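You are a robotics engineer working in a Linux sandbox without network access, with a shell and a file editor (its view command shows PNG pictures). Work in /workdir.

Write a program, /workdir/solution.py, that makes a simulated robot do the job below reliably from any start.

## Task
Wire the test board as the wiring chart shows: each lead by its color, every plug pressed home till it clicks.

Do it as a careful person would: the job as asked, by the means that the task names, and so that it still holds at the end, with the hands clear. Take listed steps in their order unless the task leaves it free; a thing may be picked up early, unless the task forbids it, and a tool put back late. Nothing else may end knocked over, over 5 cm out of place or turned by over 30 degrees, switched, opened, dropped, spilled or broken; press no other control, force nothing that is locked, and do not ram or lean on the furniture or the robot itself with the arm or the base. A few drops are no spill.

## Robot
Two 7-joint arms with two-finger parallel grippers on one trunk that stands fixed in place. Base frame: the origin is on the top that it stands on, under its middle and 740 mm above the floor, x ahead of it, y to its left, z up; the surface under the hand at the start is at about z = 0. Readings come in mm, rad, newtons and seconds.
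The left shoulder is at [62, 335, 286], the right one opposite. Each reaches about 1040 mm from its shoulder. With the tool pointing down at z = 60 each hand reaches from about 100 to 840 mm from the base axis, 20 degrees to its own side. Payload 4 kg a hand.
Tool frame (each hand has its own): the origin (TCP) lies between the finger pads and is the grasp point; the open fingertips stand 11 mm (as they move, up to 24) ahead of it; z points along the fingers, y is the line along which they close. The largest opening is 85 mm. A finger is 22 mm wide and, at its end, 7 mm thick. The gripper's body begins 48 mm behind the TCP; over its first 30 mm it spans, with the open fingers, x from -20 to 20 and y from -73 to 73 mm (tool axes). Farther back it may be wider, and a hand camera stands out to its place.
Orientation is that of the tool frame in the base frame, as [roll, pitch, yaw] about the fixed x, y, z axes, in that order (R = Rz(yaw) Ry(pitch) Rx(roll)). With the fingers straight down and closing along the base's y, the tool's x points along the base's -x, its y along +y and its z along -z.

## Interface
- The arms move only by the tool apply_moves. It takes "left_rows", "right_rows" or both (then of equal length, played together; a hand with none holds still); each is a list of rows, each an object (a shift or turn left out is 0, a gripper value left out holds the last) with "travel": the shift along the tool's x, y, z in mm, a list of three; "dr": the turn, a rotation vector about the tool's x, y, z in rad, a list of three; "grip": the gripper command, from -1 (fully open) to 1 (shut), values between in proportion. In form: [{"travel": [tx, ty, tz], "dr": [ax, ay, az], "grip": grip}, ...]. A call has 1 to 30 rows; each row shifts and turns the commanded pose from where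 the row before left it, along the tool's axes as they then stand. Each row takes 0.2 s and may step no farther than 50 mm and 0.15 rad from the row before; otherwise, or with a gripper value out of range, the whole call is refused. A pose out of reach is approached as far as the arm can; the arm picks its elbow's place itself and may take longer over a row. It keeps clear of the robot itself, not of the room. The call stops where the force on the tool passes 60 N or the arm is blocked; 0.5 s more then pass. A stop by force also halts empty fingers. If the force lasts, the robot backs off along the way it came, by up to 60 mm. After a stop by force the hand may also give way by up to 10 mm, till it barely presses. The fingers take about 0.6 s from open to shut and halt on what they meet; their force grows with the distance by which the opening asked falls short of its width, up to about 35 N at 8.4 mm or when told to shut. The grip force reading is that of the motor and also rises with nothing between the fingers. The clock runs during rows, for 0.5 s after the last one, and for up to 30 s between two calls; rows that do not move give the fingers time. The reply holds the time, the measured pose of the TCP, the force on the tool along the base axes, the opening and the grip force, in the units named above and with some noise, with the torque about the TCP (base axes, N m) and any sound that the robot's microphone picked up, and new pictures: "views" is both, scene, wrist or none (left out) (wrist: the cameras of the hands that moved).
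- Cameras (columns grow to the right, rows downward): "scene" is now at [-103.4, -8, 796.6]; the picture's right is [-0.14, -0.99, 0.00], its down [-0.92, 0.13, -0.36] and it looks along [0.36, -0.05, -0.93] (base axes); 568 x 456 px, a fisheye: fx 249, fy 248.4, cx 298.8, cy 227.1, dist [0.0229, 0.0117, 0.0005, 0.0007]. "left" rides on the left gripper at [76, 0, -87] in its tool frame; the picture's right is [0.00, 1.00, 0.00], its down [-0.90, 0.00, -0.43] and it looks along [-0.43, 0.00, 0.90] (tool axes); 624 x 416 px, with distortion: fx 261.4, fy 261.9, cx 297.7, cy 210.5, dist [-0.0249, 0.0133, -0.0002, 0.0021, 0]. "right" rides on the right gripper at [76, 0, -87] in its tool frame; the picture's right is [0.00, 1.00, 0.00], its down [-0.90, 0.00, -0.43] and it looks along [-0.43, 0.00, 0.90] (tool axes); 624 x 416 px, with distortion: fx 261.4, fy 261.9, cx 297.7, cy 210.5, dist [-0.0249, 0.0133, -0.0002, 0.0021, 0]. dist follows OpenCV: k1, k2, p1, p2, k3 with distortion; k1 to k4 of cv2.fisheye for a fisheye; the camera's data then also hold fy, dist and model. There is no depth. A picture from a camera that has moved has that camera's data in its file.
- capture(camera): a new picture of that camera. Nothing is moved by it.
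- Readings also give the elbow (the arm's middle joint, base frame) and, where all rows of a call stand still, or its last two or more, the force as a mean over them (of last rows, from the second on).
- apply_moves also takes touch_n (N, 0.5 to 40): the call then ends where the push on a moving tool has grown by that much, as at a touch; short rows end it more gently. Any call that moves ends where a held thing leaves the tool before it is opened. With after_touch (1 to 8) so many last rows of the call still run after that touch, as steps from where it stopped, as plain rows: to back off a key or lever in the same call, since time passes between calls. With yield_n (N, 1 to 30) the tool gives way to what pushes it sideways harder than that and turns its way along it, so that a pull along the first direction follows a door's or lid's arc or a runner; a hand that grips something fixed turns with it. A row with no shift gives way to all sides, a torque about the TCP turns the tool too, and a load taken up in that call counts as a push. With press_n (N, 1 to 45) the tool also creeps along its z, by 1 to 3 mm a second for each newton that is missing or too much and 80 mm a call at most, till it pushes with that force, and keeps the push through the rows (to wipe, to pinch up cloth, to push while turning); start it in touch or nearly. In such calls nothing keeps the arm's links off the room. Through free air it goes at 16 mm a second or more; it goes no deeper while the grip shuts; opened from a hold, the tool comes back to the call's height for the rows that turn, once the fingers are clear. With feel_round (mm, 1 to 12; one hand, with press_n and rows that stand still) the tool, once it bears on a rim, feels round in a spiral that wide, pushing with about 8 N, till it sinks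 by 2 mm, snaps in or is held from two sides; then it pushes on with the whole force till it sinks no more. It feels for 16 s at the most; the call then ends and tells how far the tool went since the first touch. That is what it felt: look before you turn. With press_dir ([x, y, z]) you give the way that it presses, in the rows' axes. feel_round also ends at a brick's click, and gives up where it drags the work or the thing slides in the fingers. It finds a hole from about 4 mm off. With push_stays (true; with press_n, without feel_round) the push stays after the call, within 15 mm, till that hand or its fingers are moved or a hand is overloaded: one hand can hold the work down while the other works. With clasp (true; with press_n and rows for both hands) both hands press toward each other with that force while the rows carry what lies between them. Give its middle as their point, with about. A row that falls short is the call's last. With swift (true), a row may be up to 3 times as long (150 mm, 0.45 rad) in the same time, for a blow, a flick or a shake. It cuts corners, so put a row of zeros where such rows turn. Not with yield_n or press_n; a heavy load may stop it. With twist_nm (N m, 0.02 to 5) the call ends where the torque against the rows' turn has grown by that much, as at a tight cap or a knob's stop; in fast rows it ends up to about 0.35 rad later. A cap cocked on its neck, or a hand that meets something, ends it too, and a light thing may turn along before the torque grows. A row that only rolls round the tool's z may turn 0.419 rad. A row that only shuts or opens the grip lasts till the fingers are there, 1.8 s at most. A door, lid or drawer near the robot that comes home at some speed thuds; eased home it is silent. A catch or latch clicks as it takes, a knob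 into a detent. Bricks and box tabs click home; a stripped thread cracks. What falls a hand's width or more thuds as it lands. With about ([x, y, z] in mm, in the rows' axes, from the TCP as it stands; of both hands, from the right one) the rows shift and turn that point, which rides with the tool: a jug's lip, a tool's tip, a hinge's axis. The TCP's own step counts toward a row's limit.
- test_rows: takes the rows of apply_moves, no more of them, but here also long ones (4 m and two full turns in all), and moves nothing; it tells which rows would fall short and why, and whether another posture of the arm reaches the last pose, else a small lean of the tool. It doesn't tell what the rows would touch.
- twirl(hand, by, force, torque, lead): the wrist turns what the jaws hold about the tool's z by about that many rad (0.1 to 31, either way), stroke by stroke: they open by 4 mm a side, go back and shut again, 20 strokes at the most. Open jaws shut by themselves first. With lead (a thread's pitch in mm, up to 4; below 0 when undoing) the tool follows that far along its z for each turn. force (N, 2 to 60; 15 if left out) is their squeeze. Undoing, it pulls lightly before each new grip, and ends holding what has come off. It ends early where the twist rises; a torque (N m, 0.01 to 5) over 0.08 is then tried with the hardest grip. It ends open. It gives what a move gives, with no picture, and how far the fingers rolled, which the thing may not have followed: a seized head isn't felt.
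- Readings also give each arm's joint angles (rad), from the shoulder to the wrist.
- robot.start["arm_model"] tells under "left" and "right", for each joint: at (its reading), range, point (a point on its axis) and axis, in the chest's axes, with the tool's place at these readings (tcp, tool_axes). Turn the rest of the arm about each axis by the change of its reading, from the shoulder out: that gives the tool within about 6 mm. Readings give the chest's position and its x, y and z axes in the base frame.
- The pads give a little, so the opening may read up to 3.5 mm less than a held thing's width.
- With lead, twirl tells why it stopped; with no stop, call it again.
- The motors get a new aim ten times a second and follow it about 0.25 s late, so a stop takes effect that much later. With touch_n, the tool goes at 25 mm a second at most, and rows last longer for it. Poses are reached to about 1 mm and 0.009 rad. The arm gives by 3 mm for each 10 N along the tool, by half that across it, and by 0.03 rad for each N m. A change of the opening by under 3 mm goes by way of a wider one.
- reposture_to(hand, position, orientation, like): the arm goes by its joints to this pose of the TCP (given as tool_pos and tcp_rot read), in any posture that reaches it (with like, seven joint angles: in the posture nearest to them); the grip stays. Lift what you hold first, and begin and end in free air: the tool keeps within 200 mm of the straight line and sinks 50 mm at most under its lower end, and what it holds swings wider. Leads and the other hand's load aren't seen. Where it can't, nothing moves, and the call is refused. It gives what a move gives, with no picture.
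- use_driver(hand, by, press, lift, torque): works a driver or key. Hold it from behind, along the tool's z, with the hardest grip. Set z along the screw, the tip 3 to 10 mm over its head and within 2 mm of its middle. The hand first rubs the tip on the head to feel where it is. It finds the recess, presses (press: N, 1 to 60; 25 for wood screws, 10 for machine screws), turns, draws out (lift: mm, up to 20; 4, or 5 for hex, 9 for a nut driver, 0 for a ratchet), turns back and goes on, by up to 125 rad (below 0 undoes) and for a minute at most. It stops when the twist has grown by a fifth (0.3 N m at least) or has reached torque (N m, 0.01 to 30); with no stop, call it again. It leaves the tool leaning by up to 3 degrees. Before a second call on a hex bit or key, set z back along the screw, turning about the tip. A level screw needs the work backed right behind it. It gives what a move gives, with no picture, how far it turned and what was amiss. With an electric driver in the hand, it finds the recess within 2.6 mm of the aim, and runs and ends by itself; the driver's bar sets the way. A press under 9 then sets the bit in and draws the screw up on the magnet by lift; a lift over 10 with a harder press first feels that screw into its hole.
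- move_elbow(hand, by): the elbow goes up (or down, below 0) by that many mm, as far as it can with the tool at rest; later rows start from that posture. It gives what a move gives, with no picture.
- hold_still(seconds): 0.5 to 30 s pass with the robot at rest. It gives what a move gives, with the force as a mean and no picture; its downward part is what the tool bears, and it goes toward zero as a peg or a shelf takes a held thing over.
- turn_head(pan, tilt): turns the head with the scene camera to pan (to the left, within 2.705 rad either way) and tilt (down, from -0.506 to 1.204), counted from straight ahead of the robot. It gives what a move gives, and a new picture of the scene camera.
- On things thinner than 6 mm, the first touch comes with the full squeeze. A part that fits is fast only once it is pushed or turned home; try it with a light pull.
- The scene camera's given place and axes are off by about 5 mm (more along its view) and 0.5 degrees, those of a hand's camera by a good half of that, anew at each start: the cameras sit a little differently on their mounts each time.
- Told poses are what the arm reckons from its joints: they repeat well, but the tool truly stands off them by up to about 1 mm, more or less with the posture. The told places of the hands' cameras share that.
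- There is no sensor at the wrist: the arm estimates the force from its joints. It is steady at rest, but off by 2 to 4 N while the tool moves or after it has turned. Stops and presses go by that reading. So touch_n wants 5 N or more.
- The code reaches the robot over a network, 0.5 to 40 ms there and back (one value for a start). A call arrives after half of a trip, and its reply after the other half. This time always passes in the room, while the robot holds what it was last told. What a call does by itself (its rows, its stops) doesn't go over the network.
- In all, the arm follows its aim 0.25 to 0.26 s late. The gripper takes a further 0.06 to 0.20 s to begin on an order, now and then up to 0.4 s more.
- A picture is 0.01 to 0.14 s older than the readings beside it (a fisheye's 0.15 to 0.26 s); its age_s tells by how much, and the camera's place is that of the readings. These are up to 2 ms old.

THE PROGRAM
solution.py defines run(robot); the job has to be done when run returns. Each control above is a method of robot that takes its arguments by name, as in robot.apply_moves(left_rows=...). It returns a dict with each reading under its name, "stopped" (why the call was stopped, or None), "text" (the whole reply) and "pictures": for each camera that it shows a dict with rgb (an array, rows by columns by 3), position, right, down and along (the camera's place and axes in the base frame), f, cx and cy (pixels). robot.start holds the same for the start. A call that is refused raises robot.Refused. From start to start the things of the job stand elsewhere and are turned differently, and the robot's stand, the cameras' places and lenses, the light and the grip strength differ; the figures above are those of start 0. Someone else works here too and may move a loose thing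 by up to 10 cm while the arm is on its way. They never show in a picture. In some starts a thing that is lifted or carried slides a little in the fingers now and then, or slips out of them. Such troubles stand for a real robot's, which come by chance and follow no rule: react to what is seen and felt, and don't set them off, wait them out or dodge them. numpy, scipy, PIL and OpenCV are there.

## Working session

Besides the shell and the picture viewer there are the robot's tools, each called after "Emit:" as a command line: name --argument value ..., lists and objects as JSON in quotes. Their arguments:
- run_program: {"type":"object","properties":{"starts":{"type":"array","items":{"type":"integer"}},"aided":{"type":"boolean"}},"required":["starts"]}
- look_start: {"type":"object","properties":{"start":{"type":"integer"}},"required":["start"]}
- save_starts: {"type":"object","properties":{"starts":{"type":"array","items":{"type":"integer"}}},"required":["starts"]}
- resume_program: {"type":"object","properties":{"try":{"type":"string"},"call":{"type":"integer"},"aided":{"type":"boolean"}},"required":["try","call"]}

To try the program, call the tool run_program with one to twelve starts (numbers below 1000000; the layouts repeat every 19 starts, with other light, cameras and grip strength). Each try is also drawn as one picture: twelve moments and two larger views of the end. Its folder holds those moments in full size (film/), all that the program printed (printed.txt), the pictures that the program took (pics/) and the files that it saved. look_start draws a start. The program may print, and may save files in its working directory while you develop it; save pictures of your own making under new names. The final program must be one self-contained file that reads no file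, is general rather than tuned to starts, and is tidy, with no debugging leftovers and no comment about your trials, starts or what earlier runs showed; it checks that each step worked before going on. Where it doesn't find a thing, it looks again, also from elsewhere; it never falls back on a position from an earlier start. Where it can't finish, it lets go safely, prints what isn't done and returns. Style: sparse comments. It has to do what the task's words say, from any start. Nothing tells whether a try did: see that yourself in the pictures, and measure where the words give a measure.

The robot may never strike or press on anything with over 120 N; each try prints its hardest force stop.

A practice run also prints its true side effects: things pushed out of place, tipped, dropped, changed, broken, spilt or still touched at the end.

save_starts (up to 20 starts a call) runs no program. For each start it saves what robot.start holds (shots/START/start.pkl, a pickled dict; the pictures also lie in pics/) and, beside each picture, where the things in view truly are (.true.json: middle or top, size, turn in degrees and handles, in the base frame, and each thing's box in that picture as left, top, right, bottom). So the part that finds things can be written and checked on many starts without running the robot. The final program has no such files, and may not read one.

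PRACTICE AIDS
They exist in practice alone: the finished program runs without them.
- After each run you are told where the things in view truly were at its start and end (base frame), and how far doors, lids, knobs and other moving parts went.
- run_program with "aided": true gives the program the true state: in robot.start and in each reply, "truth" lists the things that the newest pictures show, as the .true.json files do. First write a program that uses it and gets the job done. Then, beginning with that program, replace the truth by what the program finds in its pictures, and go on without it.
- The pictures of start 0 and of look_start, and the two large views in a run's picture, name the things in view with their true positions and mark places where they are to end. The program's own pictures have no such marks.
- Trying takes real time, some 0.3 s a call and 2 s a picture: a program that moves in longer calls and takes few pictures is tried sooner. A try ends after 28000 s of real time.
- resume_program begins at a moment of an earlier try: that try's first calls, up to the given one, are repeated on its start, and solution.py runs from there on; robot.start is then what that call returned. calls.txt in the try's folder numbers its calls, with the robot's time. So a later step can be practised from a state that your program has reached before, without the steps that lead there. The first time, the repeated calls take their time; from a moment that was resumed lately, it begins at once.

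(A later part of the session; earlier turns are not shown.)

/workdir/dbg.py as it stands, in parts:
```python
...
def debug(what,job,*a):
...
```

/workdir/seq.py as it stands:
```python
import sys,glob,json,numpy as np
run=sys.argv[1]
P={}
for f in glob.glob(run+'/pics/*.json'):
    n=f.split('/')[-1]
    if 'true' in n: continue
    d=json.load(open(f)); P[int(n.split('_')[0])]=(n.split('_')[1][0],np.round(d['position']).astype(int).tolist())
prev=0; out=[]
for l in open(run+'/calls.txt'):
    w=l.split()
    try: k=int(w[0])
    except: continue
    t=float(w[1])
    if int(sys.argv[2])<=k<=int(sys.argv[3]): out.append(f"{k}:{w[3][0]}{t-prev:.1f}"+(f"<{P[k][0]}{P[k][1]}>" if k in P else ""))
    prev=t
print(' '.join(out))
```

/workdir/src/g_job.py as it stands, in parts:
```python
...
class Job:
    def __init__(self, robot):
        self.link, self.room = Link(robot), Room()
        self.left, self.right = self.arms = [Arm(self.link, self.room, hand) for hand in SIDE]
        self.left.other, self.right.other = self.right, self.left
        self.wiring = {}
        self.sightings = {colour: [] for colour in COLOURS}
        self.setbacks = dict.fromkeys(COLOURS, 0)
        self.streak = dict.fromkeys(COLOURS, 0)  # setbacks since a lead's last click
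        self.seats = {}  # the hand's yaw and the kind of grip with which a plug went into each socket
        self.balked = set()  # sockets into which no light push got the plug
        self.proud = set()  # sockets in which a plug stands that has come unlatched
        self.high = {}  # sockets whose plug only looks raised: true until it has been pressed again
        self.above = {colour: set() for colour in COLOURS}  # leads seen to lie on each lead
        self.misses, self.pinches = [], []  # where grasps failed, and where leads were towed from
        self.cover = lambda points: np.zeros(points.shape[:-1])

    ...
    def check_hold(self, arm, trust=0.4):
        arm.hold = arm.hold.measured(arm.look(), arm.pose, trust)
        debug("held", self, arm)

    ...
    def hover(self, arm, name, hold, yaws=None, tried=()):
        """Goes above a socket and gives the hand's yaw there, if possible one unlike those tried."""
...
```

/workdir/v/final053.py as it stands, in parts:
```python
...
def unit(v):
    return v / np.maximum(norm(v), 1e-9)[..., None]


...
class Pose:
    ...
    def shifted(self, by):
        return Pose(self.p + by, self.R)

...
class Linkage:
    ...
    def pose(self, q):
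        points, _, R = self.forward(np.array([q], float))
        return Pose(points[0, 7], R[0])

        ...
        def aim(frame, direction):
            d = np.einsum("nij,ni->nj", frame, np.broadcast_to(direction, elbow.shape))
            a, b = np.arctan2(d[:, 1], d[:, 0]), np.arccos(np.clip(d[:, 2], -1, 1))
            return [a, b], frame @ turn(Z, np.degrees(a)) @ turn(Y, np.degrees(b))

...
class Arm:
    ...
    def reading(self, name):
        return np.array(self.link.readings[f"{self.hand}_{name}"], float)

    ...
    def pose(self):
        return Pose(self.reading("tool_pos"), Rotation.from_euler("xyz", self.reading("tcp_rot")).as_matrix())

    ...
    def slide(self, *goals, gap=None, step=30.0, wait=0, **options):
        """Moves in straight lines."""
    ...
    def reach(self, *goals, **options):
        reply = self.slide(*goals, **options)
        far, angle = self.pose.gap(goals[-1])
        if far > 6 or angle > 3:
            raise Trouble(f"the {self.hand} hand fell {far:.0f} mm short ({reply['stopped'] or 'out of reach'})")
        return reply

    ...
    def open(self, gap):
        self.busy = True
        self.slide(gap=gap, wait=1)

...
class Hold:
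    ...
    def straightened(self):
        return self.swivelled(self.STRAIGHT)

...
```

```bash
cd /workdir && for r in $(ls runs | cut -d_ -f1 | sort -u | tail -32); do f=$(ls -d runs/${r}_* | head -1); echo "$r n=$(ls -d runs/${r}_* | wc -l) $(grep -h -m1 -E 'arc\[0\], gap|arc, gap|loose enough' $f/solution.py | cut -c1-170)"; done; grep -h "held gap" runs/03[06]_*/printed.txt | head -3; for d in runs/0{2,3,4,5}*; do x=$(grep -h -m1 "held gap" $d/printed.txt); [ -n "$x" ] && echo "$d $x" | cut -c1-130; done | tail -70; sed -n 312,335p src/g_job.py; diff -r src v/src053 && echo srcsame
```

```text
016 n=1         arm.reach(arc[0], gap=arm.gap - 3.3, wait=2)
017 n=12         arm.reach(arc[0], gap=arm.gap - 3.3, wait=2)
018 n=12         arm.reach(arc[0], gap=arm.gap - 3.3, wait=2)
026 n=1 
027 n=2         arm.reach(arc[0], gap=arm.gap - 3.3, wait=2)
028 n=12         arm.reach(arc[0], gap=arm.gap - 3.3, wait=2)
029 n=12         arm.reach(arc[0], gap=arm.gap - 3.3, wait=2)
030 n=12         arm.reach(arc[0], gap=arm.gap - 3.3, wait=2)
031 n=1         arm.reach(arc[0], gap=arm.gap - 3.3, wait=2)
032 n=1 
033 n=1 
034 n=1 
035 n=12         arm.reach(arc[0], gap=arm.gap - 3.3, wait=2)
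036 n=12         arm.reach(arc[0], gap=arm.gap - 3.3, wait=2)
037 n=1 
038 n=1 
039 n=1         arm.reach(arc[0], gap=arm.gap - 3.3, wait=2)
040 n=1         arm.reach(arc[0], gap=arm.gap - 3.3, wait=2)
041 n=1         arm.reach(arc[0], gap=arm.gap - 3.3, wait=2)
042 n=1         arm.reach(arc[0], gap=arm.gap - 3.3, wait=2)
043 n=1 
044 n=12         arm.reach(arc[0], gap=arm.gap - 3.3, wait=2)
045 n=12         arm.reach(arc[0], gap=arm.gap - 3.3, wait=2)
046 n=1         arm.reach(arc[0], gap=arm.gap - 3.3, wait=2)
047 n=1         arm.reach(arc[0], gap=arm.gap - 3.3, wait=2)
048 n=1         arm.reach(arc[0], gap=arm.gap - 3.3, wait=2)
049 n=1         arm.reach(arc[0], gap=arm.gap - 80 / np.clip(arm.reading("grip_force"), 24, 44), wait=2)  # loose enough for the plug to turn
050 n=1         arm.reach(arc[0], gap=arm.gap - 80 / np.clip(arm.reading("grip_force"), 24, 44), wait=2)  # loose enough for the plug to turn
051 n=1         arm.reach(arc[0], gap=arm.gap - 80 / np.clip(arm.reading("grip_force"), 24, 44), wait=2)  # loose enough for the plug to turn
052 n=12         arm.reach(arc[0], gap=arm.gap - 80 / np.clip(arm.reading("grip_force"), 24, 44), wait=2)  # loose enough for the plug to turn
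053 n=10         arm.reach(arc[0], gap=arm.gap - 80 / np.clip(arm.reading("grip_force"), 24, 44), wait=2)  # loose enough for the plug to turn
054 n=1 
runs/028_start117 [209 #88]  held gap 16.0 [-5.4  0.  21.8] 45.0 tilt 91 true [-4.1 -0.4 23.1] 90 -129.0
runs/028_start27 [160 #68]  held gap 16.0 [-5.8  0.  22.9] 42.5 tilt 89 true [-3.9  0.2 22.2] 90 -86.0
runs/028_start29 [158 #67]  held gap 16.1 [-5.6  0.  22.1] 40.0 tilt 86 true [-5.4  0.1 21.8] 90 -82.0
runs/028_start39 [161 #66]  held gap 15.9 [-4.3  0.  22.5] 45.0 tilt 91 true [-4.6 -0.2 22.3] 90 -90.0
runs/028_start41 [200 #83]  held gap 16.0 [-5.2  0.  21.6] 47.5 tilt 93 true [-4.7 -0.1 21.7] 90 -128.0
runs/028_start42 [557 #264]  held gap 15.9 [-5.1  0.  21.8] 42.5 tilt 89 true [-4.4 -0.4 23.2] 90 -100.0
runs/028_start47 [172 #72]  held gap 16.0 [-2.9  0.  22. ] 47.5 tilt 93 true [-4.9  0.3 22.1] 90 -69.0
runs/028_start50 [160 #67]  held gap 16.1 [-5.4  0.  22.2] 45.0 tilt 91 true [-5.2  0.5 22.1] 90 -81.0
runs/028_start63 [175 #72]  held gap 16.0 [-3.3  0.  22.1] 47.5 tilt 85 true [-3.3 -0.4 22.7] 90 -90.0
runs/028_start69 [162 #68]  held gap 15.9 [-5.5  0.  23.1] 45.0 tilt 91 true [-5.9  0.2 20.5] 90 -80.0
runs/028_start91 [165 #69]  held gap 16.0 [-5.8  0.  23. ] 42.5 tilt 88 true [-5.9  0.1 21.5] 90 -87.0
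runs/028_start94 [159 #67]  held gap 15.9 [-4.9  0.  21.5] 45.0 tilt 91 true [-5.3 -0.5 21.9] 90 -95.0
runs/029_start104 [179 #73]  held gap 15.8 [-6.7  0.  21.9] 42.5 tilt 89 true [-3.9 -0.  23.5] 90 -70.0
runs/029_start27 [169 #71]  held gap 16.0 [-5.4  0.  23.4] 42.5 tilt 88 true [-4.5 -0.9 22.8] 90 -86.0
runs/029_start41 [192 #78]  held gap 16.0 [-5.3  0.  23.6] 45.0 tilt 91 true [-3.3 -0.  24.2] 90 -109.0
runs/029_start42 [184 #79]  held gap 15.9 [-4.   0.  23.3] 50.0 tilt 96 true [-3.2 -0.3 23.7] 90 -111.0
runs/029_start69 [166 #70]  held gap 15.9 [-4.8  0.  21.9] 45.0 tilt 91 true [-6.4  0.4 21.4] 90 -80.0
runs/029_start77 [182 #74]  held gap 16.0 [-4.2  0.  22.1] 45.0 tilt 91 true [-5.3 -0.4 22.7] 90 -91.0
runs/029_start79 [184 #77]  held gap 15.9 [-3.9  0.  22.2] 45.0 tilt 91 true [-3.8 -0.6 23.1] 90 -109.0
runs/029_start82 [180 #76]  held gap 16.0 [-5.1  0.  24.4] 50.0 tilt 88 true [-4.4  0.3 22.8] 90 -92.0
runs/029_start85 [179 #74]  held gap 16.0 [-4.3  0.  22.4] 52.5 tilt 99 true [-5.9 -0.2 21.7] 90 -69.0
runs/029_start91 [171 #71]  held gap 16.0 [-6.   0.  23.4] 42.5 tilt 89 true [-6.1 -0.1 21.4] 90 -87.0
runs/029_start94 [167 #69]  held gap 15.9 [-3.9  0.  21.5] 45.0 tilt 91 true [-5.3  0.6 21.7] 90 -96.0
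runs/029_start98 [196 #80]  held gap 16.0 [-5.1  0.  23. ] 47.5 tilt 94 true [-3.3 -0.5 23.4] 90 -108.0
runs/035_start305 [165 #68]  held gap 16.0 [-4.3  0.  21.6] 42.5 tilt 88 true [-5.  -0.5 21.8] 90 -92.0
runs/035_start307 [181 #76]  held gap 16.0 [-4.4  0.  23.2] 42.5 tilt 89 true [-3.   0.7 24.4] 90 -109.0
runs/035_start308 [180 #79]  held gap 15.8 [-5.4  0.  23. ] 45.0 tilt 91 true [-4.  -0.4 22.8] 90 -111.0
runs/035_start309 [168 #71]  held gap 16.0 [-2.6  0.  22.4] 52.5 tilt 90 true [-3.2  0.6 23.6] 90 -71.0
runs/035_start310 [185 #77]  held gap 16.0 [-3.8  0.  22.3] 50.0 tilt 88 true [-2.6 -0.1 23.5] 90 -91.0
runs/035_start311 [170 #70]  held gap 16.1 [-4.8  0.  21.4] 45.0 tilt 91 true [-5.2  0.4 20.9] 90 -106.0
runs/035_start312 [164 #69]  held gap 15.9 [-4.9  0.  24. ] 45.0 tilt 91 true [-4.8 -0.2 22.9] 90 -85.0
runs/035_start313 [181 #74]  held gap 16.1 [-5.9  0.  23.2] 42.5 tilt 89 true [-5.7 -0.2 22.5] 90 -69.0
runs/035_start327 [182 #79]  held gap 16.1 [-4.9  0.  22.8] 45.0 tilt 91 true [-3.6 -0.5 23.5] 90 -111.0
runs/035_start329 [188 #78]  held gap 16.0 [-4.   0.  22.8] 55.0 tilt 93 true [-4.  -0.1 23.4] 90 -91.0
runs/035_start330 [175 #72]  held gap 16.0 [-4.1  0.  21.7] 45.0 tilt 91 true [-6.3  0.1 20.6] 90 -105.0
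runs/035_start332 [179 #74]  held gap 15.8 [-6.   0.  23.2] 45.0 tilt 91 true [-5.5  0.1 22. ] 90 -69.0
runs/044_start27 [163 #70]  held gap 16.0 [-5.2  0.  23.4] 42.5 tilt 89 true [-3.9 -0.7 23.1] 90 -85.0
runs/044_start309 [164 #71]  held gap 16.0 [-2.6  0.  22.4] 55.0 tilt 93 true [-3.5  0.1 23.2] 90 -70.0
runs/044_start311 [166 #70]  held gap 16.1 [-4.   0.  21.7] 45.0 tilt 91 true [-5.8  0.  21.1] 90 -106.0
runs/044_start312 [161 #70]  held gap 15.9 [-3.8  0.  21.8] 45.0 tilt 91 true [-5.2  0.2 22.1] 89 -85.0
runs/044_start406 [168 #71]  held gap 16.1 [-5.1  0.  22.2] 45.0 tilt 91 true [-6.2 -0.9 22. ] 90 -104.0
runs/044_start409 [167 #70]  held gap 16.0 [-4.9  0.  22.6] 42.5 tilt 89 true [-4.9  0.3 20.8] 90 -81.0
runs/044_start410 [159 #69]  held gap 15.9 [-5.   0.  21.7] 45.0 tilt 91 true [-5.1 -0.1 22.1] 90 -99.0
runs/044_start42 [181 #79]  held gap 15.9 [-3.5  0.  21.6] 45.0 tilt 91 true [-3.9  0.7 23.5] 90 -110.0
runs/044_start69 [163 #71]  held gap 15.9 [-4.3  0.  21.8] 42.5 tilt 89 true [-6.1  0.2 21.3] 90 -80.0
runs/044_start77 [178 #74]  held gap 16.0 [-6.2  0.  23.7] 42.5 tilt 89 true [-5.7 -0.4 21.6] 90 -91.0
runs/044_start91 [166 #71]  held gap 16.0 [-5.5  0.  23.4] 42.5 tilt 89 true [-5.8  0.5 21.2] 90 -87.0
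runs/044_start94 [162 #69]  held gap 15.9 [-3.7  0.  21.7] 45.0 tilt 91 true [-4.9 -0.2 21.9] 90 -95.0
runs/045_start311 [174 #70]  held gap 16.1 [-4.3  0.  22.4] 45.0 tilt 91 true [-5.9  0.4 21.7] 90 -106.0
runs/045_start406 [177 #71]  held gap 16.1 [-5.4  0.  23.7] 45.0 tilt 91 true [-5.3 -1.  22. ] 90 -105.0
runs/045_start410 [165 #69]  held gap 15.9 [-4.4  0.  22. ] 47.5 tilt 93 true [-5.1  0.  22.3] 90 -99.0
runs/045_start414 [173 #73]  held gap 16.1 [-5.8  0.  23.8] 40.0 tilt 86 true [-4.2 -0.7 23. ] 90 -87.0
runs/045_start415 [168 #71]  held gap 16.1 [-3.5  0.  22.3] 50.0 tilt 88 true [-3.5  0.1 22.2] 90 -84.0
runs/045_start416 [167 #71]  held gap 16.0 [-5.3  0.  21.9] 40.0 tilt 86 true [-5.7  0.1 21.7] 90 -119.0
runs/045_start417 [172 #71]  held gap 15.9 [-5.5  0.  23.1] 42.5 tilt 88 true [-4.1 -0.1 22.8] 92 -95.0
runs/045_start418 [193 #77]  held gap 16.0 [-6.   0.  23.2] 45.0 tilt 91 true [-3.8  0.4 23.2] 90 -99.0
runs/045_start419 [179 #72]  held gap 16.0 [-4.8  0.  21.3] 45.0 tilt 91 true [-6.3  0.5 21.4] 90 -92.0
runs/045_start420 [169 #69]  held gap 16.0 [-5.2  0.  21.8] 45.0 tilt 91 true [-5.5 -0.2 21.8] 91 -122.0
runs/045_start421 [198 #82]  held gap 16.1 [-4.7  0.  23.1] 45.0 tilt 91 true [-3.2 -0.3 23.9] 90 -109.0
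runs/045_start91 [172 #71]  held gap 16.0 [-5.4  0.  23.1] 42.5 tilt 89 true [-4.9 -0.  21. ] 90 -87.0
runs/046_start419     [-0.2 -0.9 -0.5] 19.3 lag -0.6    [-0.2 -0.9 -0.5] 19.3 lag -0.6[437 #9]  held gap 14.1 [-3.3  0.  21.5] -2.
runs/049_start419     [-0.9 -7.8 -3.7] 10.6 lag 5.5    [ -2.5 -12.8  -1.9] 10.6 lag 2.7[440 #11]  held gap 14.1 [-10.5   0.   20. 
        if not plans:
            raise Trouble(f"the plug can't be stood upright for {name}")
        _, arc, back, before, after, postures = min(plans, key=lambda plan: plan[0])
        arm.travel(before, postures, tethered=True)
        debug("station", self, arm, arc[0])
        arm.reach(arc[0].shifted(back + 25 * Z))
        arm.reach(arc[0].shifted(back), step=5, touch_n=10)
        arm.reach(arc[0], gap=arm.gap - 80 / np.clip(arm.reading("grip_force"), 24, 44), wait=2)  # loose enough for the plug to turn
        gives = np.linspace(0.25, 0.08, len(arc)) * max(hold.slant - 52, 0)  # the arm gives way more to a plug that lies flatter
        arm.slide(*(pose.shifted(-by * unit(back)) for pose, by in zip(arc, gives)))
        arm.hold = hold.straightened()
        for _ in range(2):
            lag = (arm.pose(arm.hold.tip) - arc[-1](arm.hold.tip)) @ unit(back)
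            debug("pivot", self, arm, lag)
            if 1.2 < lag < 9:
                arm.slide(arm.aim.shifted(-0.9 * lag * unit(back)), step=1)
        arm.slide(gap=0, wait=2)
        arm.reach(arc[-1].shifted(back), after, step=12)
        self.check_hold(arm)

    def hover(self, arm, name, hold, yaws=None, tried=()):
        """Goes above a socket and gives the hand's yaw there, if possible one unlike those tried."""
        def cost(way):
            return chain(arm, arm.q, [way]) + 4 * sum((way[0] - old + 45) % 360 < 90 for old in tried)
srcsame
```

```bash
cd /workdir && cat > cnt.py <<'E'
import sys,glob,re
for run in sorted(glob.glob('runs/05[23]_*')):
    prev=0; s=[]
    for l in open(run+'/calls.txt'):
        w=l.split()
        try: t=float(w[1])
        except: continue
        s.append((w[3][0],t-prev)); prev=t
    print(run,len(s),open(run+'/printed.txt').read().count('slipped'))
E
python3 cnt.py; python3 seq.py runs/053_start455 53 800 | sed 's/<[^>]*>//g' | cut -c1-7000
```

```text
runs/052_start437 550 0
runs/052_start438 539 0
runs/052_start439 884 1
runs/052_start440 586 0
runs/052_start441 543 0
runs/052_start442 759 0
runs/052_start443 679 0
runs/052_start444 580 0
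runs/052_start445 564 0
runs/052_start446 903 0
runs/052_start447 535 0
runs/052_start448 518 0
runs/053_start449 600 0
runs/053_start450 510 0
runs/053_start451 517 0
runs/053_start452 684 0
runs/053_start453 513 0
runs/053_start454 1757 25
runs/053_start455 662 1
runs/053_start461 563 0
runs/053_start463 572 0
runs/053_start466 514 0
53:r3.8 54:r2.4 55:a0.7 56:r3.3 57:r2.5 58:a0.8 59:r3.0 60:a1.3 61:a1.1 62:a1.4 63:a1.6 64:a0.7 65:a2.2 66:a1.3 67:a3.1 68:a0.8 69:r4.2 70:r5.1 71:a0.9 72:a1.5 73:a1.1 74:a2.4 75:a1.3 76:a2.1 77:a0.7 78:r1.9 79:r1.8 80:a0.7 81:a1.2 82:a0.8 83:a0.8 84:a2.2 85:a2.3 86:a1.5 87:a1.4 88:a1.7 89:a1.7 90:a1.2 91:a0.9 92:a1.5 93:a2.3 94:a1.4 95:r3.0 96:a0.7 97:r3.9 98:a0.7 99:r7.6 100:r4.0 101:a1.6 102:a1.1 103:a1.4 104:a1.6 105:a0.7 106:a1.8 107:a1.5 108:a3.9 109:a0.8 110:r6.0 111:r1.8 112:r1.8 113:a1.1 114:a1.7 115:a1.1 116:a2.4 117:a0.9 118:a1.3 119:a2.6 120:a0.7 121:r2.2 122:r1.9 123:a0.7 124:a1.5 125:a0.7 126:a0.8 127:a2.1 128:a2.3 129:a1.8 130:a1.3 131:a1.7 132:a1.8 133:a1.1 134:a0.9 135:a1.5 136:a2.4 137:a1.1 138:r2.4 139:r2.4 140:r2.4 141:r2.3 142:r2.2 143:a0.8 144:r2.8 145:a0.7 146:r3.6 147:r2.2 148:a1.3 149:a1.1 150:a1.4 151:a1.6 152:a0.7 153:a2.2 154:a1.3 155:a3.2 156:a0.7 157:r7.2 158:a0.9 159:a1.6 160:a1.1 161:a2.3 162:a1.3 163:a2.2 164:a0.7 165:r3.4 166:r3.4 167:a0.7 168:a1.3 169:a0.7 170:a0.9 171:a2.2 172:a2.3 173:a1.8 174:a1.3 175:a1.7 176:a1.7 177:a1.2 178:a0.9 179:a1.5 180:a2.3 181:a1.4 182:r2.4 183:a0.7 184:r2.8 185:a0.7 186:r5.9 187:r5.3 188:a1.4 189:a1.1 190:a1.4 191:a1.6 192:a0.7 193:a1.8 194:a1.3 195:a3.1 196:a0.7 197:r7.3 198:r2.5 199:a1.3 200:a1.5 201:a1.1 202:a2.5 203:a0.9 204:a1.5 205:a2.7 206:a0.7 207:r1.8 208:r2.2 209:a0.7 210:a1.4 211:a0.8 212:a0.8 213:a2.2 214:a2.3 215:a1.5 216:a1.4 217:a1.7 218:a1.9 219:a1.1 220:a1.0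 221:a1.5 222:a2.3 223:a1.4 224:r2.1 225:r2.3 226:r2.2 227:r1.9 228:r1.7 229:a0.7 230:r3.2 231:r2.5 232:a0.7 233:r3.8 234:r2.6 235:a1.1 236:a1.1 237:a1.5 238:a1.6 239:a0.8 240:a2.0 241:a1.4 242:a3.1 243:a0.7 244:r3.4 245:r2.6 246:a1.2 247:a1.5 248:a1.1 249:a2.4 250:a1.3 251:a2.5 252:a0.8 253:r1.7 254:r1.4 255:a0.7 256:a1.6 257:a0.8 258:a1.3 259:a1.7 260:a16.9 261:a3.2 262:a0.7 263:r7.1 264:a0.7 265:a1.7 266:a0.7 267:a1.3 268:a1.7 269:a3.6 270:a1.0 271:a1.3 272:a1.7 273:a1.8 274:a1.1 275:a0.9 276:a1.5 277:a2.6 278:a1.1 279:r2.2 280:a0.8 281:r4.2 282:a0.7 283:r7.0 284:r4.5 285:a1.3 286:a1.3 287:a1.4 288:a1.7 289:a0.7 290:a2.3 291:a1.4 292:a4.7 293:a0.7 294:r3.5 295:r2.3 296:a1.1 297:a1.5 298:a1.1 299:a2.4 300:a1.3 301:a2.5 302:a0.7 303:r3.4 304:r3.1 305:a0.7 306:a1.5 307:a0.7 308:a0.9 309:a1.7 310:a4.6 311:a1.1 312:a1.4 313:a1.7 314:a1.9 315:a1.2 316:a0.9 317:a1.5 318:a2.3 319:a1.3 320:r3.6 321:r3.5 322:r3.5 323:r1.7 324:r1.5 325:a0.7 326:r2.8 327:a0.7 328:r3.7 329:a1.3 330:a1.5 331:a1.5 332:a1.6 333:a0.7 334:a1.7 335:a1.4 336:a5.5 337:a0.7 338:r7.9 339:a1.1 340:a1.5 341:a1.1 342:a3.0 343:a1.3 344:a2.5 345:a0.7 346:r2.6 347:r2.3 348:r1.9 349:a0.8 350:a1.4 351:a0.7 352:a0.9 353:a2.2 354:a2.3 355:a1.9 356:a1.3 357:a1.7 358:a1.7 359:a1.2 360:a0.9 361:a1.5 362:a2.3 363:a1.4 364:r2.3 365:a0.7 366:r3.0 367:a0.7 368:r7.6 369:a1.3 370:a1.8 371:a1.4 372:a1.6 373:a0.7 374:a1.8 375:a1.3 376:a6.5 377:a0.7 378:r4.8 379:r2.8 380:a1.1 381:a1.6 382:a1.1 383:a2.3 384:a1.3 385:a2.6 386:a0.7 387:r1.6 388:r1.7 389:a0.7 390:a1.5 391:a0.7 392:a0.9 393:a1.8 394:a2.4 395:a1.8 396:a1.5 397:a1.8 398:a1.7 399:a1.1 400:a0.9 401:a1.6 402:a2.3 403:a1.3 404:r2.8 405:r2.6 406:r2.9 407:r2.4 408:a0.7 409:r3.2 410:r2.3 411:a0.7 412:r3.8 413:r2.5 414:a1.3 415:a1.4 416:a1.4 417:a1.6 418:a0.7 419:a2.0 420:a1.3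 421:a4.0 422:a1.5 423:a1.1 424:a0.9 425:a1.6 426:a1.9 427:a1.3 428:r2.7 429:a0.7 430:r3.7 431:a0.7 432:r2.6 433:a0.7 434:r3.6 435:a0.8 436:r4.7 437:a0.7 438:r3.1 439:r2.4 440:a0.7 441:r2.8 442:r2.0 443:a0.7 444:r7.2 445:a0.7 446:r5.5 447:r3.2 448:a1.3 449:a1.2 450:a1.4 451:a1.6 452:a0.7 453:a1.8 454:a1.3 455:a3.5 456:a0.7 457:r4.7 458:r4.4 459:a1.2 460:a1.5 461:a1.1 462:a2.9 463:a1.3 464:a2.6 465:a0.7 466:r2.8 467:r2.4 468:a0.7 469:a1.5 470:a0.7 471:a0.9 472:a2.2 473:a2.3 474:a1.7 475:a1.4 476:a1.7 477:a1.9 478:a1.1 479:a1.0 480:a1.5 481:a2.3 482:a1.4 483:r2.5 484:a0.7 485:r5.8 486:a0.7 487:r7.2 488:a0.8 489:r6.6 490:a1.1 491:a1.5 492:a0.8 493:a1.9 494:a1.6 495:a1.5 496:a4.9 497:r1.2 498:a1.1 499:a2.2 500:a2.6 501:a1.2 502:a0.9 503:a1.5 504:a2.5 505:a1.7 506:r2.3 507:a0.7 508:r5.7 509:a0.7 510:r6.3 511:r2.6 512:r2.8 513:r3.9 514:r3.9 515:r4.0 516:r3.8 517:a1.3 518:a1.6 519:a0.8 520:a1.9 521:a1.5 522:a1.7 523:a4.8 524:r1.2 525:a0.9 526:a4.2 527:a1.3 528:a1.1 529:a0.9 530:a1.6 531:a3.1 532:a1.3 533:r4.0 534:r3.8 535:r3.8 536:r3.8 537:r2.7 538:r2.0 539:r2.3 540:a0.7 541:r2.7 542:r1.9 543:a0.8 544:r6.8 545:r2.3 546:a1.3 547:a1.7 548:a0.8 549:a2.0 550:a1.5 551:a1.5 552:a1.5 553:a1.2 554:a0.9 555:a1.5 556:a2.9 557:a1.4 558:r9.6 559:a1.3 560:a1.4 561:a1.7 562:a2.3 563:a1.7 564:a1.4 565:a1.1 566:a4.1 567:a0.7 568:a7.0 569:r2.5 570:r2.4 571:r2.6 572:a3.7 573:a0.7 574:r2.4 575:r1.9 576:a0.8 577:a1.4 578:a0.7 579:a0.9 580:a1.6 581:a7.0 582:a1.3 583:a1.3 584:a1.8 585:a1.9 586:a1.1 587:a0.9 588:a1.6 589:a2.3 590:a1.3 591:r1.9 592:a0.7 593:r3.5 594:a0.7 595:r2.3 596:a0.7 597:r2.8 598:r2.2 599:a0.7 600:r2.7 601:r2.1 602:r2.7 603:a0.7 604:r4.3 605:r4.7 606:r5.3 607:r3.8 608:a1.4 609:a1.5 610:a1.4 611:a1.6 612:a0.7 613:a1.8 614:a1.3 615:a6.2 616:a0.7 617:r3.8 618:r2.8 619:a1.2 620:a1.5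 621:a1.1 622:a2.3 623:a0.9 624:a1.4 625:a2.7 626:a0.7 627:r2.9 628:r4.6 629:a0.7 630:a1.5 631:a0.7 632:a0.9 633:a1.8 634:a4.9 635:a1.3 636:a1.5 637:a1.7 638:a1.8 639:a1.2 640:a1.0 641:a1.5 642:a2.3 643:a1.4 644:r1.6 645:a0.7 646:r4.7 647:a0.7 648:r2.4 649:a0.8 650:r2.3 651:a0.7 652:r2.6 653:a0.7 654:r3.3 655:r3.0 656:a0.7 657:a2.0 658:r2.5 659:r2.5 660:r2.4 661:r2.4 662:a1.7
```

```bash
cd /workdir && cmp solution.py v/final053.py && diff -r src v/src053 && python3 - <<'E'
p='src/g_job.py'; s=open(p).read()
old=s[s.index('        arm.reach(arc[0], gap=arm.gap - 80 /'):s.index('    def hover(')]
new='''        try:
            self.pivot(arm, arc, unit(back))
        except Lost:
            self.firmer = min(self.firmer + 0.5, 1.0)
            raise
        arm.reach(arc[-1].shifted(back), after, step=12)
        self.check_hold(arm)

    def pivot(self, arm, arc, away):
        """Turns the plug in the fingers against a housing, with a grip that is loose but still holds it."""
        hold, squeeze = arm.hold, 80 / np.clip(arm.reading("grip_force"), 24, 34) + self.firmer
        arm.reach(arc[0], gap=arm.gap - squeeze, wait=2)
        gives = np.linspace(0.25, 0.08, len(arc)) * max(hold.slant - 52, 0)  # the arm gives way more to a plug that lies flatter
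        arm.slide(*(pose.shifted(-by * away) for pose, by in zip(arc, gives)))
        arm.hold = hold.straightened()
        for _ in range(2):
            lag = (arm.pose(arm.hold.tip) - arc[-1](arm.hold.tip)) @ away
            debug("pivot", self, arm, lag)
            if 1.2 < lag < 9:
                arm.slide(arm.aim.shifted(-0.9 * lag * away), step=1)
        arm.slide(gap=0, wait=2)

'''
s=s.replace(old,new)
a='        self.balked = set()'
assert s.count(a)==1
s=s.replace(a,'        self.firmer = 0.0  # squeeze added once a plug has fallen out of a loosened grip\n'+a)
open(p,'w').write(s)
E
python3 final.py && cp solution.py v/final055.py && cp -r src v/src055 && diff v/final053.py solution.py; python3 -c "import solution"; grep -n "class Lost" -A2 solution.py; grep -n "def pivot\|\.pivot\|firmer" solution.py
for r in 026 027 031 039 040 041 042 046 047 048 049 050 051 052 053 054; do for d in $(ls -d runs/${r}_*); do echo "$d calls=$(wc -l < $d/calls.txt) $(stat -c %y $d/solution.py | cut -c12-19) first=$(ls -tr --time-style=+%T -l $d/pics 2>/dev/null | sed -n 2p | awk '{print $6}') end=$(stat -c %y $d/film.png | cut -c12-19)"; done; done
```

```text
1979 lines; longest 141
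1413a1414
>         self.firmer = 0.0  # squeeze added once a plug has fallen out of a loosened grip
1706c1707,1718
<         arm.reach(arc[0], gap=arm.gap - 80 / np.clip(arm.reading("grip_force"), 24, 44), wait=2)  # loose enough for the plug to turn
---
>         try:
>             self.pivot(arm, arc, unit(back))
>         except Lost:
>             self.firmer = min(self.firmer + 0.5, 1.0)
>             raise
>         arm.reach(arc[-1].shifted(back), after, step=12)
>         self.check_hold(arm)
> 
>     def pivot(self, arm, arc, away):
>         """Turns the plug in the fingers against a housing, with a grip that is loose but still holds it."""
>         hold, squeeze = arm.hold, 80 / np.clip(arm.reading("grip_force"), 24, 34) + self.firmer
>         arm.reach(arc[0], gap=arm.gap - squeeze, wait=2)
1708c1720
<         arm.slide(*(pose.shifted(-by * unit(back)) for pose, by in zip(arc, gives)))
---
>         arm.slide(*(pose.shifted(-by * away) for pose, by in zip(arc, gives)))
1711c1723
<             lag = (arm.pose(arm.hold.tip) - arc[-1](arm.hold.tip)) @ unit(back)
---
>             lag = (arm.pose(arm.hold.tip) - arc[-1](arm.hold.tip)) @ away
1713c1725
<                 arm.slide(arm.aim.shifted(-0.9 * lag * unit(back)), step=1)
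---
>                 arm.slide(arm.aim.shifted(-0.9 * lag * away), step=1)
1715,1716d1726
<         arm.reach(arc[-1].shifted(back), after, step=12)
<         self.check_hold(arm)
116:class Lost(Exception):
117-    """A plug has left the fingers, or isn't to be found."""
118-
1414:        self.firmer = 0.0  # squeeze added once a plug has fallen out of a loosened grip
1708:            self.pivot(arm, arc, unit(back))
1710:            self.firmer = min(self.firmer + 0.5, 1.0)
1715:    def pivot(self, arm, arc, away):
1717:        hold, squeeze = arm.hold, 80 / np.clip(arm.reading("grip_force"), 24, 34) + self.firmer
runs/026_start20 calls=563 04:27:07 first=00:00:00 end=00:00:00
runs/027_start117 calls=70 05:09:46 first=00:00:00 end=00:00:00
runs/027_start73 calls=69 05:09:46 first=00:00:00 end=00:00:00
runs/031_start200 calls=507 08:20:46 first=00:00:00 end=00:00:00
runs/039_start406 calls=200 11:07:46 first=00:00:00 end=00:00:00
runs/040_start406 calls=161 11:20:46 first=00:00:00 end=00:00:00
runs/041_start330 calls=198 11:23:28 first=00:00:00 end=00:00:00
runs/042_start305 calls=184 11:36:46 first=00:00:00 end=00:00:00
runs/046_start419 calls=245 16:09:10 first=00:00:00 end=00:00:00
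runs/047_start419 calls=235 16:24:55 first=00:00:00 end=00:00:00
runs/048_start419 calls=221 16:27:10 first=00:00:00 end=00:00:00
runs/049_start419 calls=245 16:28:47 first=00:00:00 end=00:00:00
runs/050_start311 calls=674 16:31:20 first=00:00:00 end=00:00:00
runs/051_start311 calls=662 17:06:09 first=00:00:00 end=00:00:00
runs/052_start437 calls=550 17:11:57 first=00:00:00 end=00:00:00
runs/052_start438 calls=539 17:11:57 first=00:00:00 end=00:00:00
runs/052_start439 calls=884 17:12:22 first=00:00:00 end=00:00:00
runs/052_start440 calls=586 17:12:22 first=00:00:00 end=00:00:00
runs/052_start441 calls=543 17:11:55 first=00:00:00 end=00:00:00
runs/052_start442 calls=759 17:12:18 first=00:00:00 end=00:00:00
runs/052_start443 calls=679 17:11:57 first=00:00:00 end=00:00:00
runs/052_start444 calls=580 17:12:49 first=00:00:00 end=00:00:00
runs/052_start445 calls=564 17:12:22 first=00:00:00 end=00:00:00
runs/052_start446 calls=903 17:12:46 first=00:00:00 end=00:00:00
runs/052_start447 calls=535 17:12:51 first=00:00:00 end=00:00:00
runs/052_start448 calls=518 17:12:52 first=00:00:00 end=00:00:00
runs/053_start449 calls=600 18:21:14 first=00:00:00 end=00:00:00
runs/053_start450 calls=510 18:21:12 first=00:00:00 end=00:00:00
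runs/053_start451 calls=517 18:20:35 first=00:00:00 end=00:00:00
runs/053_start452 calls=684 18:21:15 first=00:00:00 end=00:00:00
runs/053_start453 calls=513 18:20:38 first=00:00:00 end=00:00:00
runs/053_start454 calls=1757 18:21:09 first=00:00:00 end=00:00:00
runs/053_start455 calls=662 18:21:48 first=00:00:00 end=00:00:00
runs/053_start461 calls=563 18:20:38 first=00:00:00 end=00:00:00
runs/053_start463 calls=572 18:20:38 first=00:00:00 end=00:00:00
runs/053_start466 calls=514 18:21:50 first=00:00:00 end=00:00:00
runs/054_start454 calls=90 20:08:57 first= end=00:00:00
```

Emit:
run_program --starts '[454,475,476,477,478,479,480]'

```text
start 454: the program ran to its end; ended at 1180 s after 581 calls; force stops 0; side effects: none; picture: runs/055_start454/film.png
truly, at the start (base frame, mm): red lead middle [463.0, -326.0, 3.0]; red plug middle [376.0, -254.0, 7.0], turned -119.0 degrees; red plug middle [355.0, -291.0, 7.0], turned -119.0 degrees; yellow lead middle [275.0, 347.0, 3.0]; yellow plug middle [160.0, 322.0, 7.0], turned -55.0 degrees; yellow plug middle [184.0, 288.0, 7.0], turned -55.0 degrees; green lead middle [292.0, -150.0, 3.0]; green plug middle [177.0, -131.0, 7.0], turned -83.0 degrees; green plug middle [182.0, -173.0, 7.0], turned -83.0 degrees; blue lead middle [367.0, 411.0, 3.0]; blue plug middle [255.0, 434.0, 7.0], turned -91.0 degrees; blue plug middle [254.0, 392.0, 7.0], turned -91.0 degrees; white lead middle [456.0, -411.0, 3.0]; white plug middle [358.0, -351.0, 7.0], turned -111.0 degrees; white plug middle [343.0, -390.0, 7.0], turned -111.0 degrees; wiring chart middle [610.0, 52.0, 133.0], turned -86.0 degrees
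truly, at the end (base frame, mm): red lead middle [406.0, 25.0, 62.0]; red plug middle [324.0, 16.0, 55.0], turned -150.0 degrees; red plug middle [432.0, 42.0, 56.0], turned 61.0 degrees; yellow lead middle [324.0, 176.0, 149.0]; yellow plug middle [302.0, 109.0, 53.0], turned -90.0 degrees; yellow plug middle [315.0, 217.0, 56.0], turned 90.0 degrees; green lead middle [345.0, 2.0, 100.0]; blue lead middle [347.0, 226.0, 81.0]; blue plug middle [355.0, 141.0, 53.0], turned -90.0 degrees; blue plug middle [420.0, 217.0, 56.0], turned 89.0 degrees; white lead middle [362.0, -47.0, 91.0]; white plug middle [355.0, 47.0, 53.0], turned -90.0 degrees; green gear middle [240.0, 650.0, 6.0], turned 46.0 degrees; red gear middle [240.0, 555.0, 6.0], turned 97.0 degrees; brass pinion middle [320.0, 660.0, 12.0], turned 29.0 degrees; black pinion middle [320.0, 600.0, 6.0], turned 80.0 degrees
All leads are wired as the chart shows.

start 475: the program ran to its end; ended at 1007 s after 517 calls; force stops 0; side effects: none; picture: runs/055_start475/film.png
truly, at the start (base frame, mm): red lead middle [346.0, -381.0, 3.0]; red plug middle [243.0, -335.0, 7.0], turned -104.0 degrees; red plug middle [233.0, -376.0, 7.0], turned -104.0 degrees; yellow lead middle [354.0, 284.0, 3.0]; yellow plug middle [242.0, 255.0, 7.0], turned -65.0 degrees; yellow plug middle [260.0, 217.0, 7.0], turned -65.0 degrees; green lead middle [245.0, -233.0, 3.0]; green plug middle [161.0, -152.0, 7.0], turned -96.0 degrees; green plug middle [157.0, -194.0, 7.0], turned -96.0 degrees; blue lead middle [240.0, 205.0, 9.0]; blue plug middle [133.0, 246.0, 7.0], turned -99.0 degrees; blue plug middle [127.0, 204.0, 7.0], turned -99.0 degrees; white lead middle [247.0, -389.0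, 4.0]; wiring chart middle [612.0, -21.0, 133.0], turned -87.0 degrees
truly, at the end (base frame, mm): red lead middle [388.0, -130.0, 92.0]; red plug middle [324.0, -84.0, 55.0], turned -150.0 degrees; red plug middle [432.0, -58.0, 56.0], turned 180.0 degrees; yellow lead middle [340.0, 52.0, 90.0]; yellow plug middle [302.0, 10.0, 53.0], turned -90.0 degrees; yellow plug middle [315.0, 117.0, 56.0], turned 90.0 degrees; green lead middle [357.0, -82.0, 95.0]; blue lead middle [432.0, 55.0, 83.0]; blue plug middle [420.0, 117.0, 56.0], turned -90.0 degrees; blue plug middle [355.0, 40.0, 53.0], turned 89.0 degrees; white lead middle [339.0, -142.0, 69.0]; white plug middle [355.0, -53.0, 53.0], turned -90.0 degrees; green gear middle [240.0, 550.0, 6.0], turned 46.0 degrees; brass pinion middle [320.0, 560.0, 12.0], turned 29.0 degrees; black pinion middle [320.0, 500.0, 6.0], turned 80.0 degrees; red gear middle [240.0, 455.0, 6.0], turned 97.0 degrees
All leads are wired as the chart shows.

start 476: the program ran to its end; ended at 1042 s after 510 calls; force stops 0; side effects: none; picture: runs/055_start476/film.png
truly, at the start (base frame, mm): red lead middle [468.0, -347.0, 3.0]; red plug middle [357.0, -324.0, 7.0], turned -91.0 degrees; red plug middle [357.0, -366.0, 7.0], turned -91.0 degrees; yellow lead middle [281.0, 111.0, 36.0]; yellow plug middle [189.0, 182.0, 7.0], turned -116.0 degrees; yellow plug middle [205.0, 154.0, 7.0], turned -121.0 degrees; green lead middle [303.0, -240.0, 3.0]; green plug middle [192.0, -217.0, 7.0], turned -60.0 degrees; green plug middle [213.0, -253.0, 7.0], turned -60.0 degrees; blue lead middle [280.0, 256.0, 3.0]; blue plug middle [198.0, 337.0, 7.0], turned -124.0 degrees; blue plug middle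 [175.0, 302.0, 7.0], turned -124.0 degrees; white lead middle [479.0, -430.0, 3.0]; white plug middle [364.0, -425.0, 7.0], turned -82.0 degrees; white plug middle [370.0, -466.0, 7.0], turned -82.0 degrees; wiring chart middle [608.0, -5.0, 133.0], turned -94.0 degrees
truly, at the end (base frame, mm): red lead middle [400.0, -125.0, 85.0]; red plug middle [324.0, -84.0, 54.0], turned -149.0 degrees; yellow lead middle [327.0, 101.0, 75.0]; yellow plug middle [302.0, 10.0, 53.0], turned 90.0 degrees; yellow plug middle [315.0, 117.0, 56.0], turned 89.0 degrees; green lead middle [352.0, -106.0, 109.0]; green plug middle [301.0, -22.0, 53.0], turned -90.0 degrees; green plug middle [315.0, -183.0, 56.0], turned 90.0 degrees; blue lead middle [343.0, 103.0, 70.0]; blue plug middle [355.0, 40.0, 53.0], turned -91.0 degrees; white lead middle [352.0, -150.0, 92.0]; white plug middle [355.0, -53.0, 53.0], turned -90.0 degrees; green gear middle [240.0, 550.0, 6.0], turned 46.0 degrees; brass pinion middle [320.0, 560.0, 12.0], turned 29.0 degrees; black pinion middle [320.0, 500.0, 6.0], turned 80.0 degrees; red gear middle [240.0, 455.0, 6.0], turned 97.0 degrees
The yellow lead: the fingers met something above the plug.
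All leads are wired as the chart shows.

start 477: the program ran to its end; ended at 1135 s after 567 calls; force stops 0; side effects: none; picture: runs/055_start477/film.png
truly, at the start (base frame, mm): red lead middle [254.0, -300.0, 7.0]; red plug middle [172.0, -223.0, 7.0], turned -121.0 degrees; red plug middle [150.0, -259.0, 7.0], turned -121.0 degrees; yellow lead middle [441.0, 242.0, 3.0]; yellow plug middle [326.0, 251.0, 7.0], turned -84.0 degrees; yellow plug middle [330.0, 209.0, 7.0], turned -84.0 degrees; green lead middle [359.0, -252.0, 3.0]; green plug middle [242.0, -265.0, 7.0], turned -55.0 degrees; green plug middle [266.0, -299.0, 7.0], turned -55.0 degrees; blue lead middle [305.0, 267.0, 3.0]; blue plug middle [235.0, 250.0, 7.0], turned -119.0 degrees; blue plug middle [214.0, 213.0, 7.0], turned -119.0 degrees; white lead middle [248.0, -419.0, 3.0]; wiring chart middle [591.0, -142.0, 133.0], turned -98.0 degrees
truly, at the end (base frame, mm): red lead middle [388.0, -129.0, 98.0]; red plug middle [324.0, -84.0, 54.0], turned -151.0 degrees; yellow lead middle [367.0, 54.0, 115.0]; yellow plug middle [302.0, 9.0, 53.0], turned -89.0 degrees; yellow plug middle [315.0, 117.0, 56.0], turned -90.0 degrees; green lead middle [323.0, -81.0, 94.0]; blue lead middle [403.0, 23.0, 84.0]; white lead middle [341.0, -147.0, 101.0]; white plug middle [420.0, -170.0, 49.0], turned 90.0 degrees; white plug middle [355.0, -53.0, 53.0], turned -90.0 degrees; green gear middle [240.0, 550.0, 6.0], turned 46.0 degrees; brass pinion middle [320.0, 560.0, 12.0], turned 29.0 degrees; black pinion middle [320.0, 500.0, 6.0], turned 80.0 degrees; red gear middle [240.0, 455.0, 6.0], turned 97.0 degrees; lift motor middle [325.0, 430.0, 17.0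], turned -86.0 degrees; cover plate middle [410.0, 497.0, 20.0], turned -90.0 degrees
The blue lead: the fingers missed its cable.
The blue lead: its plug had to be moved to where a hand can take it.
All leads are wired as the chart shows.

start 478: the program ran to its end; ended at 1174 s after 585 calls; force stops 0; side effects: none; picture: runs/055_start478/film.png
truly, at the start (base frame, mm): red lead middle [284.0, -265.0, 3.0]; red plug middle [178.0, -226.0, 7.0], turned -100.0 degrees; red plug middle [171.0, -267.0, 7.0], turned -100.0 degrees; yellow lead middle [303.0, 198.0, 12.0]; yellow plug middle [197.0, 167.0, 7.0], turned -66.0 degrees; yellow plug middle [214.0, 129.0, 7.0], turned -65.0 degrees; green lead middle [286.0, -209.0, 15.0]; green plug middle [207.0, -131.0, 7.0], turned -84.0 degrees; green plug middle [212.0, -173.0, 7.0], turned -83.0 degrees; blue lead middle [362.0, 266.0, 3.0]; blue plug middle [261.0, 322.0, 7.0], turned -109.0 degrees; blue plug middle [248.0, 282.0, 7.0], turned -109.0 degrees; white lead middle [237.0, -455.0, 3.0]; white plug middle [161.0, -369.0, 7.0], turned -128.0 degrees; wiring chart middle [606.0, 21.0, 133.0], turned -91.0 degrees
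truly, at the end (base frame, mm): red lead middle [390.0, -123.0, 121.0]; yellow lead middle [344.0, 71.0, 150.0]; yellow plug middle [302.0, 10.0, 53.0], turned -91.0 degrees; yellow plug middle [315.0, 117.0, 56.0], turned 90.0 degrees; green lead middle [355.0, -115.0, 83.0]; blue lead middle [337.0, 106.0, 70.0]; blue plug middle [355.0, 40.0, 53.0], turned -91.0 degrees; white lead middle [338.0, -134.0, 64.0]; white plug middle [355.0, -53.0, 53.0], turned -90.0 degrees; green gear middle [240.0, 550.0, 6.0], turned 46.0 degrees; brass pinion middle [320.0, 560.0, 12.0], turned 29.0 degrees; black pinion middle [320.0, 500.0, 6.0], turned 80.0 degrees; red gear middle [240.0, 455.0, 6.0], turned 97.0 degrees; lift motor middle [325.0, 430.0, 17.0], turned -86.0 degrees; cover plate middle [410.0, 497.0, 20.0], turned -90.0 degrees
The green lead: its plug had to be moved to where a hand can take it.
The red lead: its plug had to be moved to where a hand can take it.
All leads are wired as the chart shows.

start 479: the program ran to its end; ended at 1218 s after 615 calls; force stops 0; side effects: none; picture: runs/055_start479/film.png
truly, at the start (base frame, mm): red lead middle [274.0, -160.0, 3.0]; red plug middle [157.0, -156.0, 7.0], turned -67.0 degrees; red plug middle [174.0, -194.0, 7.0], turned -67.0 degrees; yellow lead middle [414.0, 317.0, 3.0]; yellow plug middle [301.0, 338.0, 7.0], turned -90.0 degrees; yellow plug middle [301.0, 297.0, 7.0], turned -90.0 degrees; green lead middle [240.0, -137.0, 5.0]; green plug middle [148.0, -68.0, 7.0], turned -113.0 degrees; green plug middle [131.0, -106.0, 7.0], turned -113.0 degrees; blue lead middle [253.0, 349.0, 3.0]; blue plug middle [141.0, 370.0, 7.0], turned -111.0 degrees; white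 lead middle [270.0, -377.0, 3.0]; white plug middle [162.0, -337.0, 7.0], turned -100.0 degrees; wiring chart middle [609.0, 88.0, 133.0], turned -86.0 degrees
truly, at the end (base frame, mm): red lead middle [392.0, -18.0, 132.0]; red plug middle [324.0, 16.0, 54.0], turned -150.0 degrees; red plug middle [432.0, 42.0, 56.0], turned 180.0 degrees; yellow lead middle [349.0, 172.0, 62.0]; yellow plug middle [315.0, 219.0, 58.0], turned -90.0 degrees; yellow plug middle [302.0, 109.0, 53.0], turned 90.0 degrees; green lead middle [244.0, -6.0, 97.0]; green plug middle [315.0, -83.0, 56.0], turned 91.0 degrees; green plug middle [302.0, 78.0, 53.0], turned 91.0 degrees; blue lead middle [341.0, 215.0, 75.0]; blue plug middle [355.0, 140.0, 53.0], turned -90.0 degrees; blue plug middle [420.0, 217.0, 56.0], turned 89.0 degrees; white lead middle [337.0, -32.0, 69.0]; white plug middle [420.0, -70.0, 49.0], turned 91.0 degrees; white plug middle [355.0, 48.0, 53.0], turned -90.0 degrees; green gear middle [240.0, 650.0, 6.0], turned 46.0 degrees
The yellow lead: its plug had to be moved to where a hand can take it.
All leads are wired as the chart shows.

start 480: the program ran to its end; ended at 1243 s after 645 calls; force stops 0; side effects: none; picture: runs/055_start480/film.png
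truly, at the start (base frame, mm): red lead middle [465.0, -241.0, 3.0]; red plug middle [349.0, -245.0, 7.0], turned -70.0 degrees; red plug middle [364.0, -284.0, 7.0], turned -70.0 degrees; yellow lead middle [335.0, 278.0, 14.0]; yellow plug middle [242.0, 307.0, 7.0], turned -122.0 degrees; yellow plug middle [220.0, 272.0, 7.0], turned -122.0 degrees; green lead middle [228.0, -101.0, 3.0]; green plug middle [159.0, -32.0, 7.0], turned -71.0 degrees; green plug middle [172.0, -71.0, 7.0], turned -71.0 degrees; blue lead middle [342.0, 430.0, 3.0]; blue plug middle [229.0, 449.0, 7.0], turned -89.0 degrees; blue plug middle [230.0, 407.0, 7.0], turned -89.0 degrees; white lead middle [287.0, -264.0, 3.0]; white plug middle [197.0, -188.0, 7.0], turned -106.0 degrees; white plug middle [185.0, -228.0, 7.0], turned -106.0 degrees; wiring chart middle [580.0, 8.0, 133.0], turned -86.0 degrees
truly, at the end (base frame, mm): red lead middle [403.0, 38.0, 70.0]; yellow lead middle [366.0, 145.0, 103.0]; yellow plug middle [302.0, 110.0, 53.0], turned -90.0 degrees; yellow plug middle [315.0, 217.0, 56.0], turned 90.0 degrees; green lead middle [283.0, 1.0, 58.0]; blue lead middle [336.0, 206.0, 72.0]; blue plug middle [355.0, 140.0, 53.0], turned -90.0 degrees; blue plug middle [420.0, 217.0, 56.0], turned 90.0 degrees; white lead middle [434.0, 23.0, 89.0]; green gear middle [240.0, 650.0, 6.0], turned 46.0 degrees; red gear middle [240.0, 555.0, 6.0], turned 97.0 degrees; brass pinion middle [320.0, 660.0, 12.0], turned 29.0 degrees; black pinion middle [320.0, 600.0, 6.0], turned 80.0 degrees; lift motor middle [325.0, 530.0, 17.0], turned -86.0 degrees; cover plate middle [410.0, 597.0, 20.0], turned -90.0 degrees; plate rest middle [410.0, 595.0, 7.0], turned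 -90.0 degrees
The green lead: its plug had to be moved to where a hand can take it.
The green lead: the hand has no room at the plug.
The green lead: the hand has no room at the plug.
All leads are wired as the chart shows.
```

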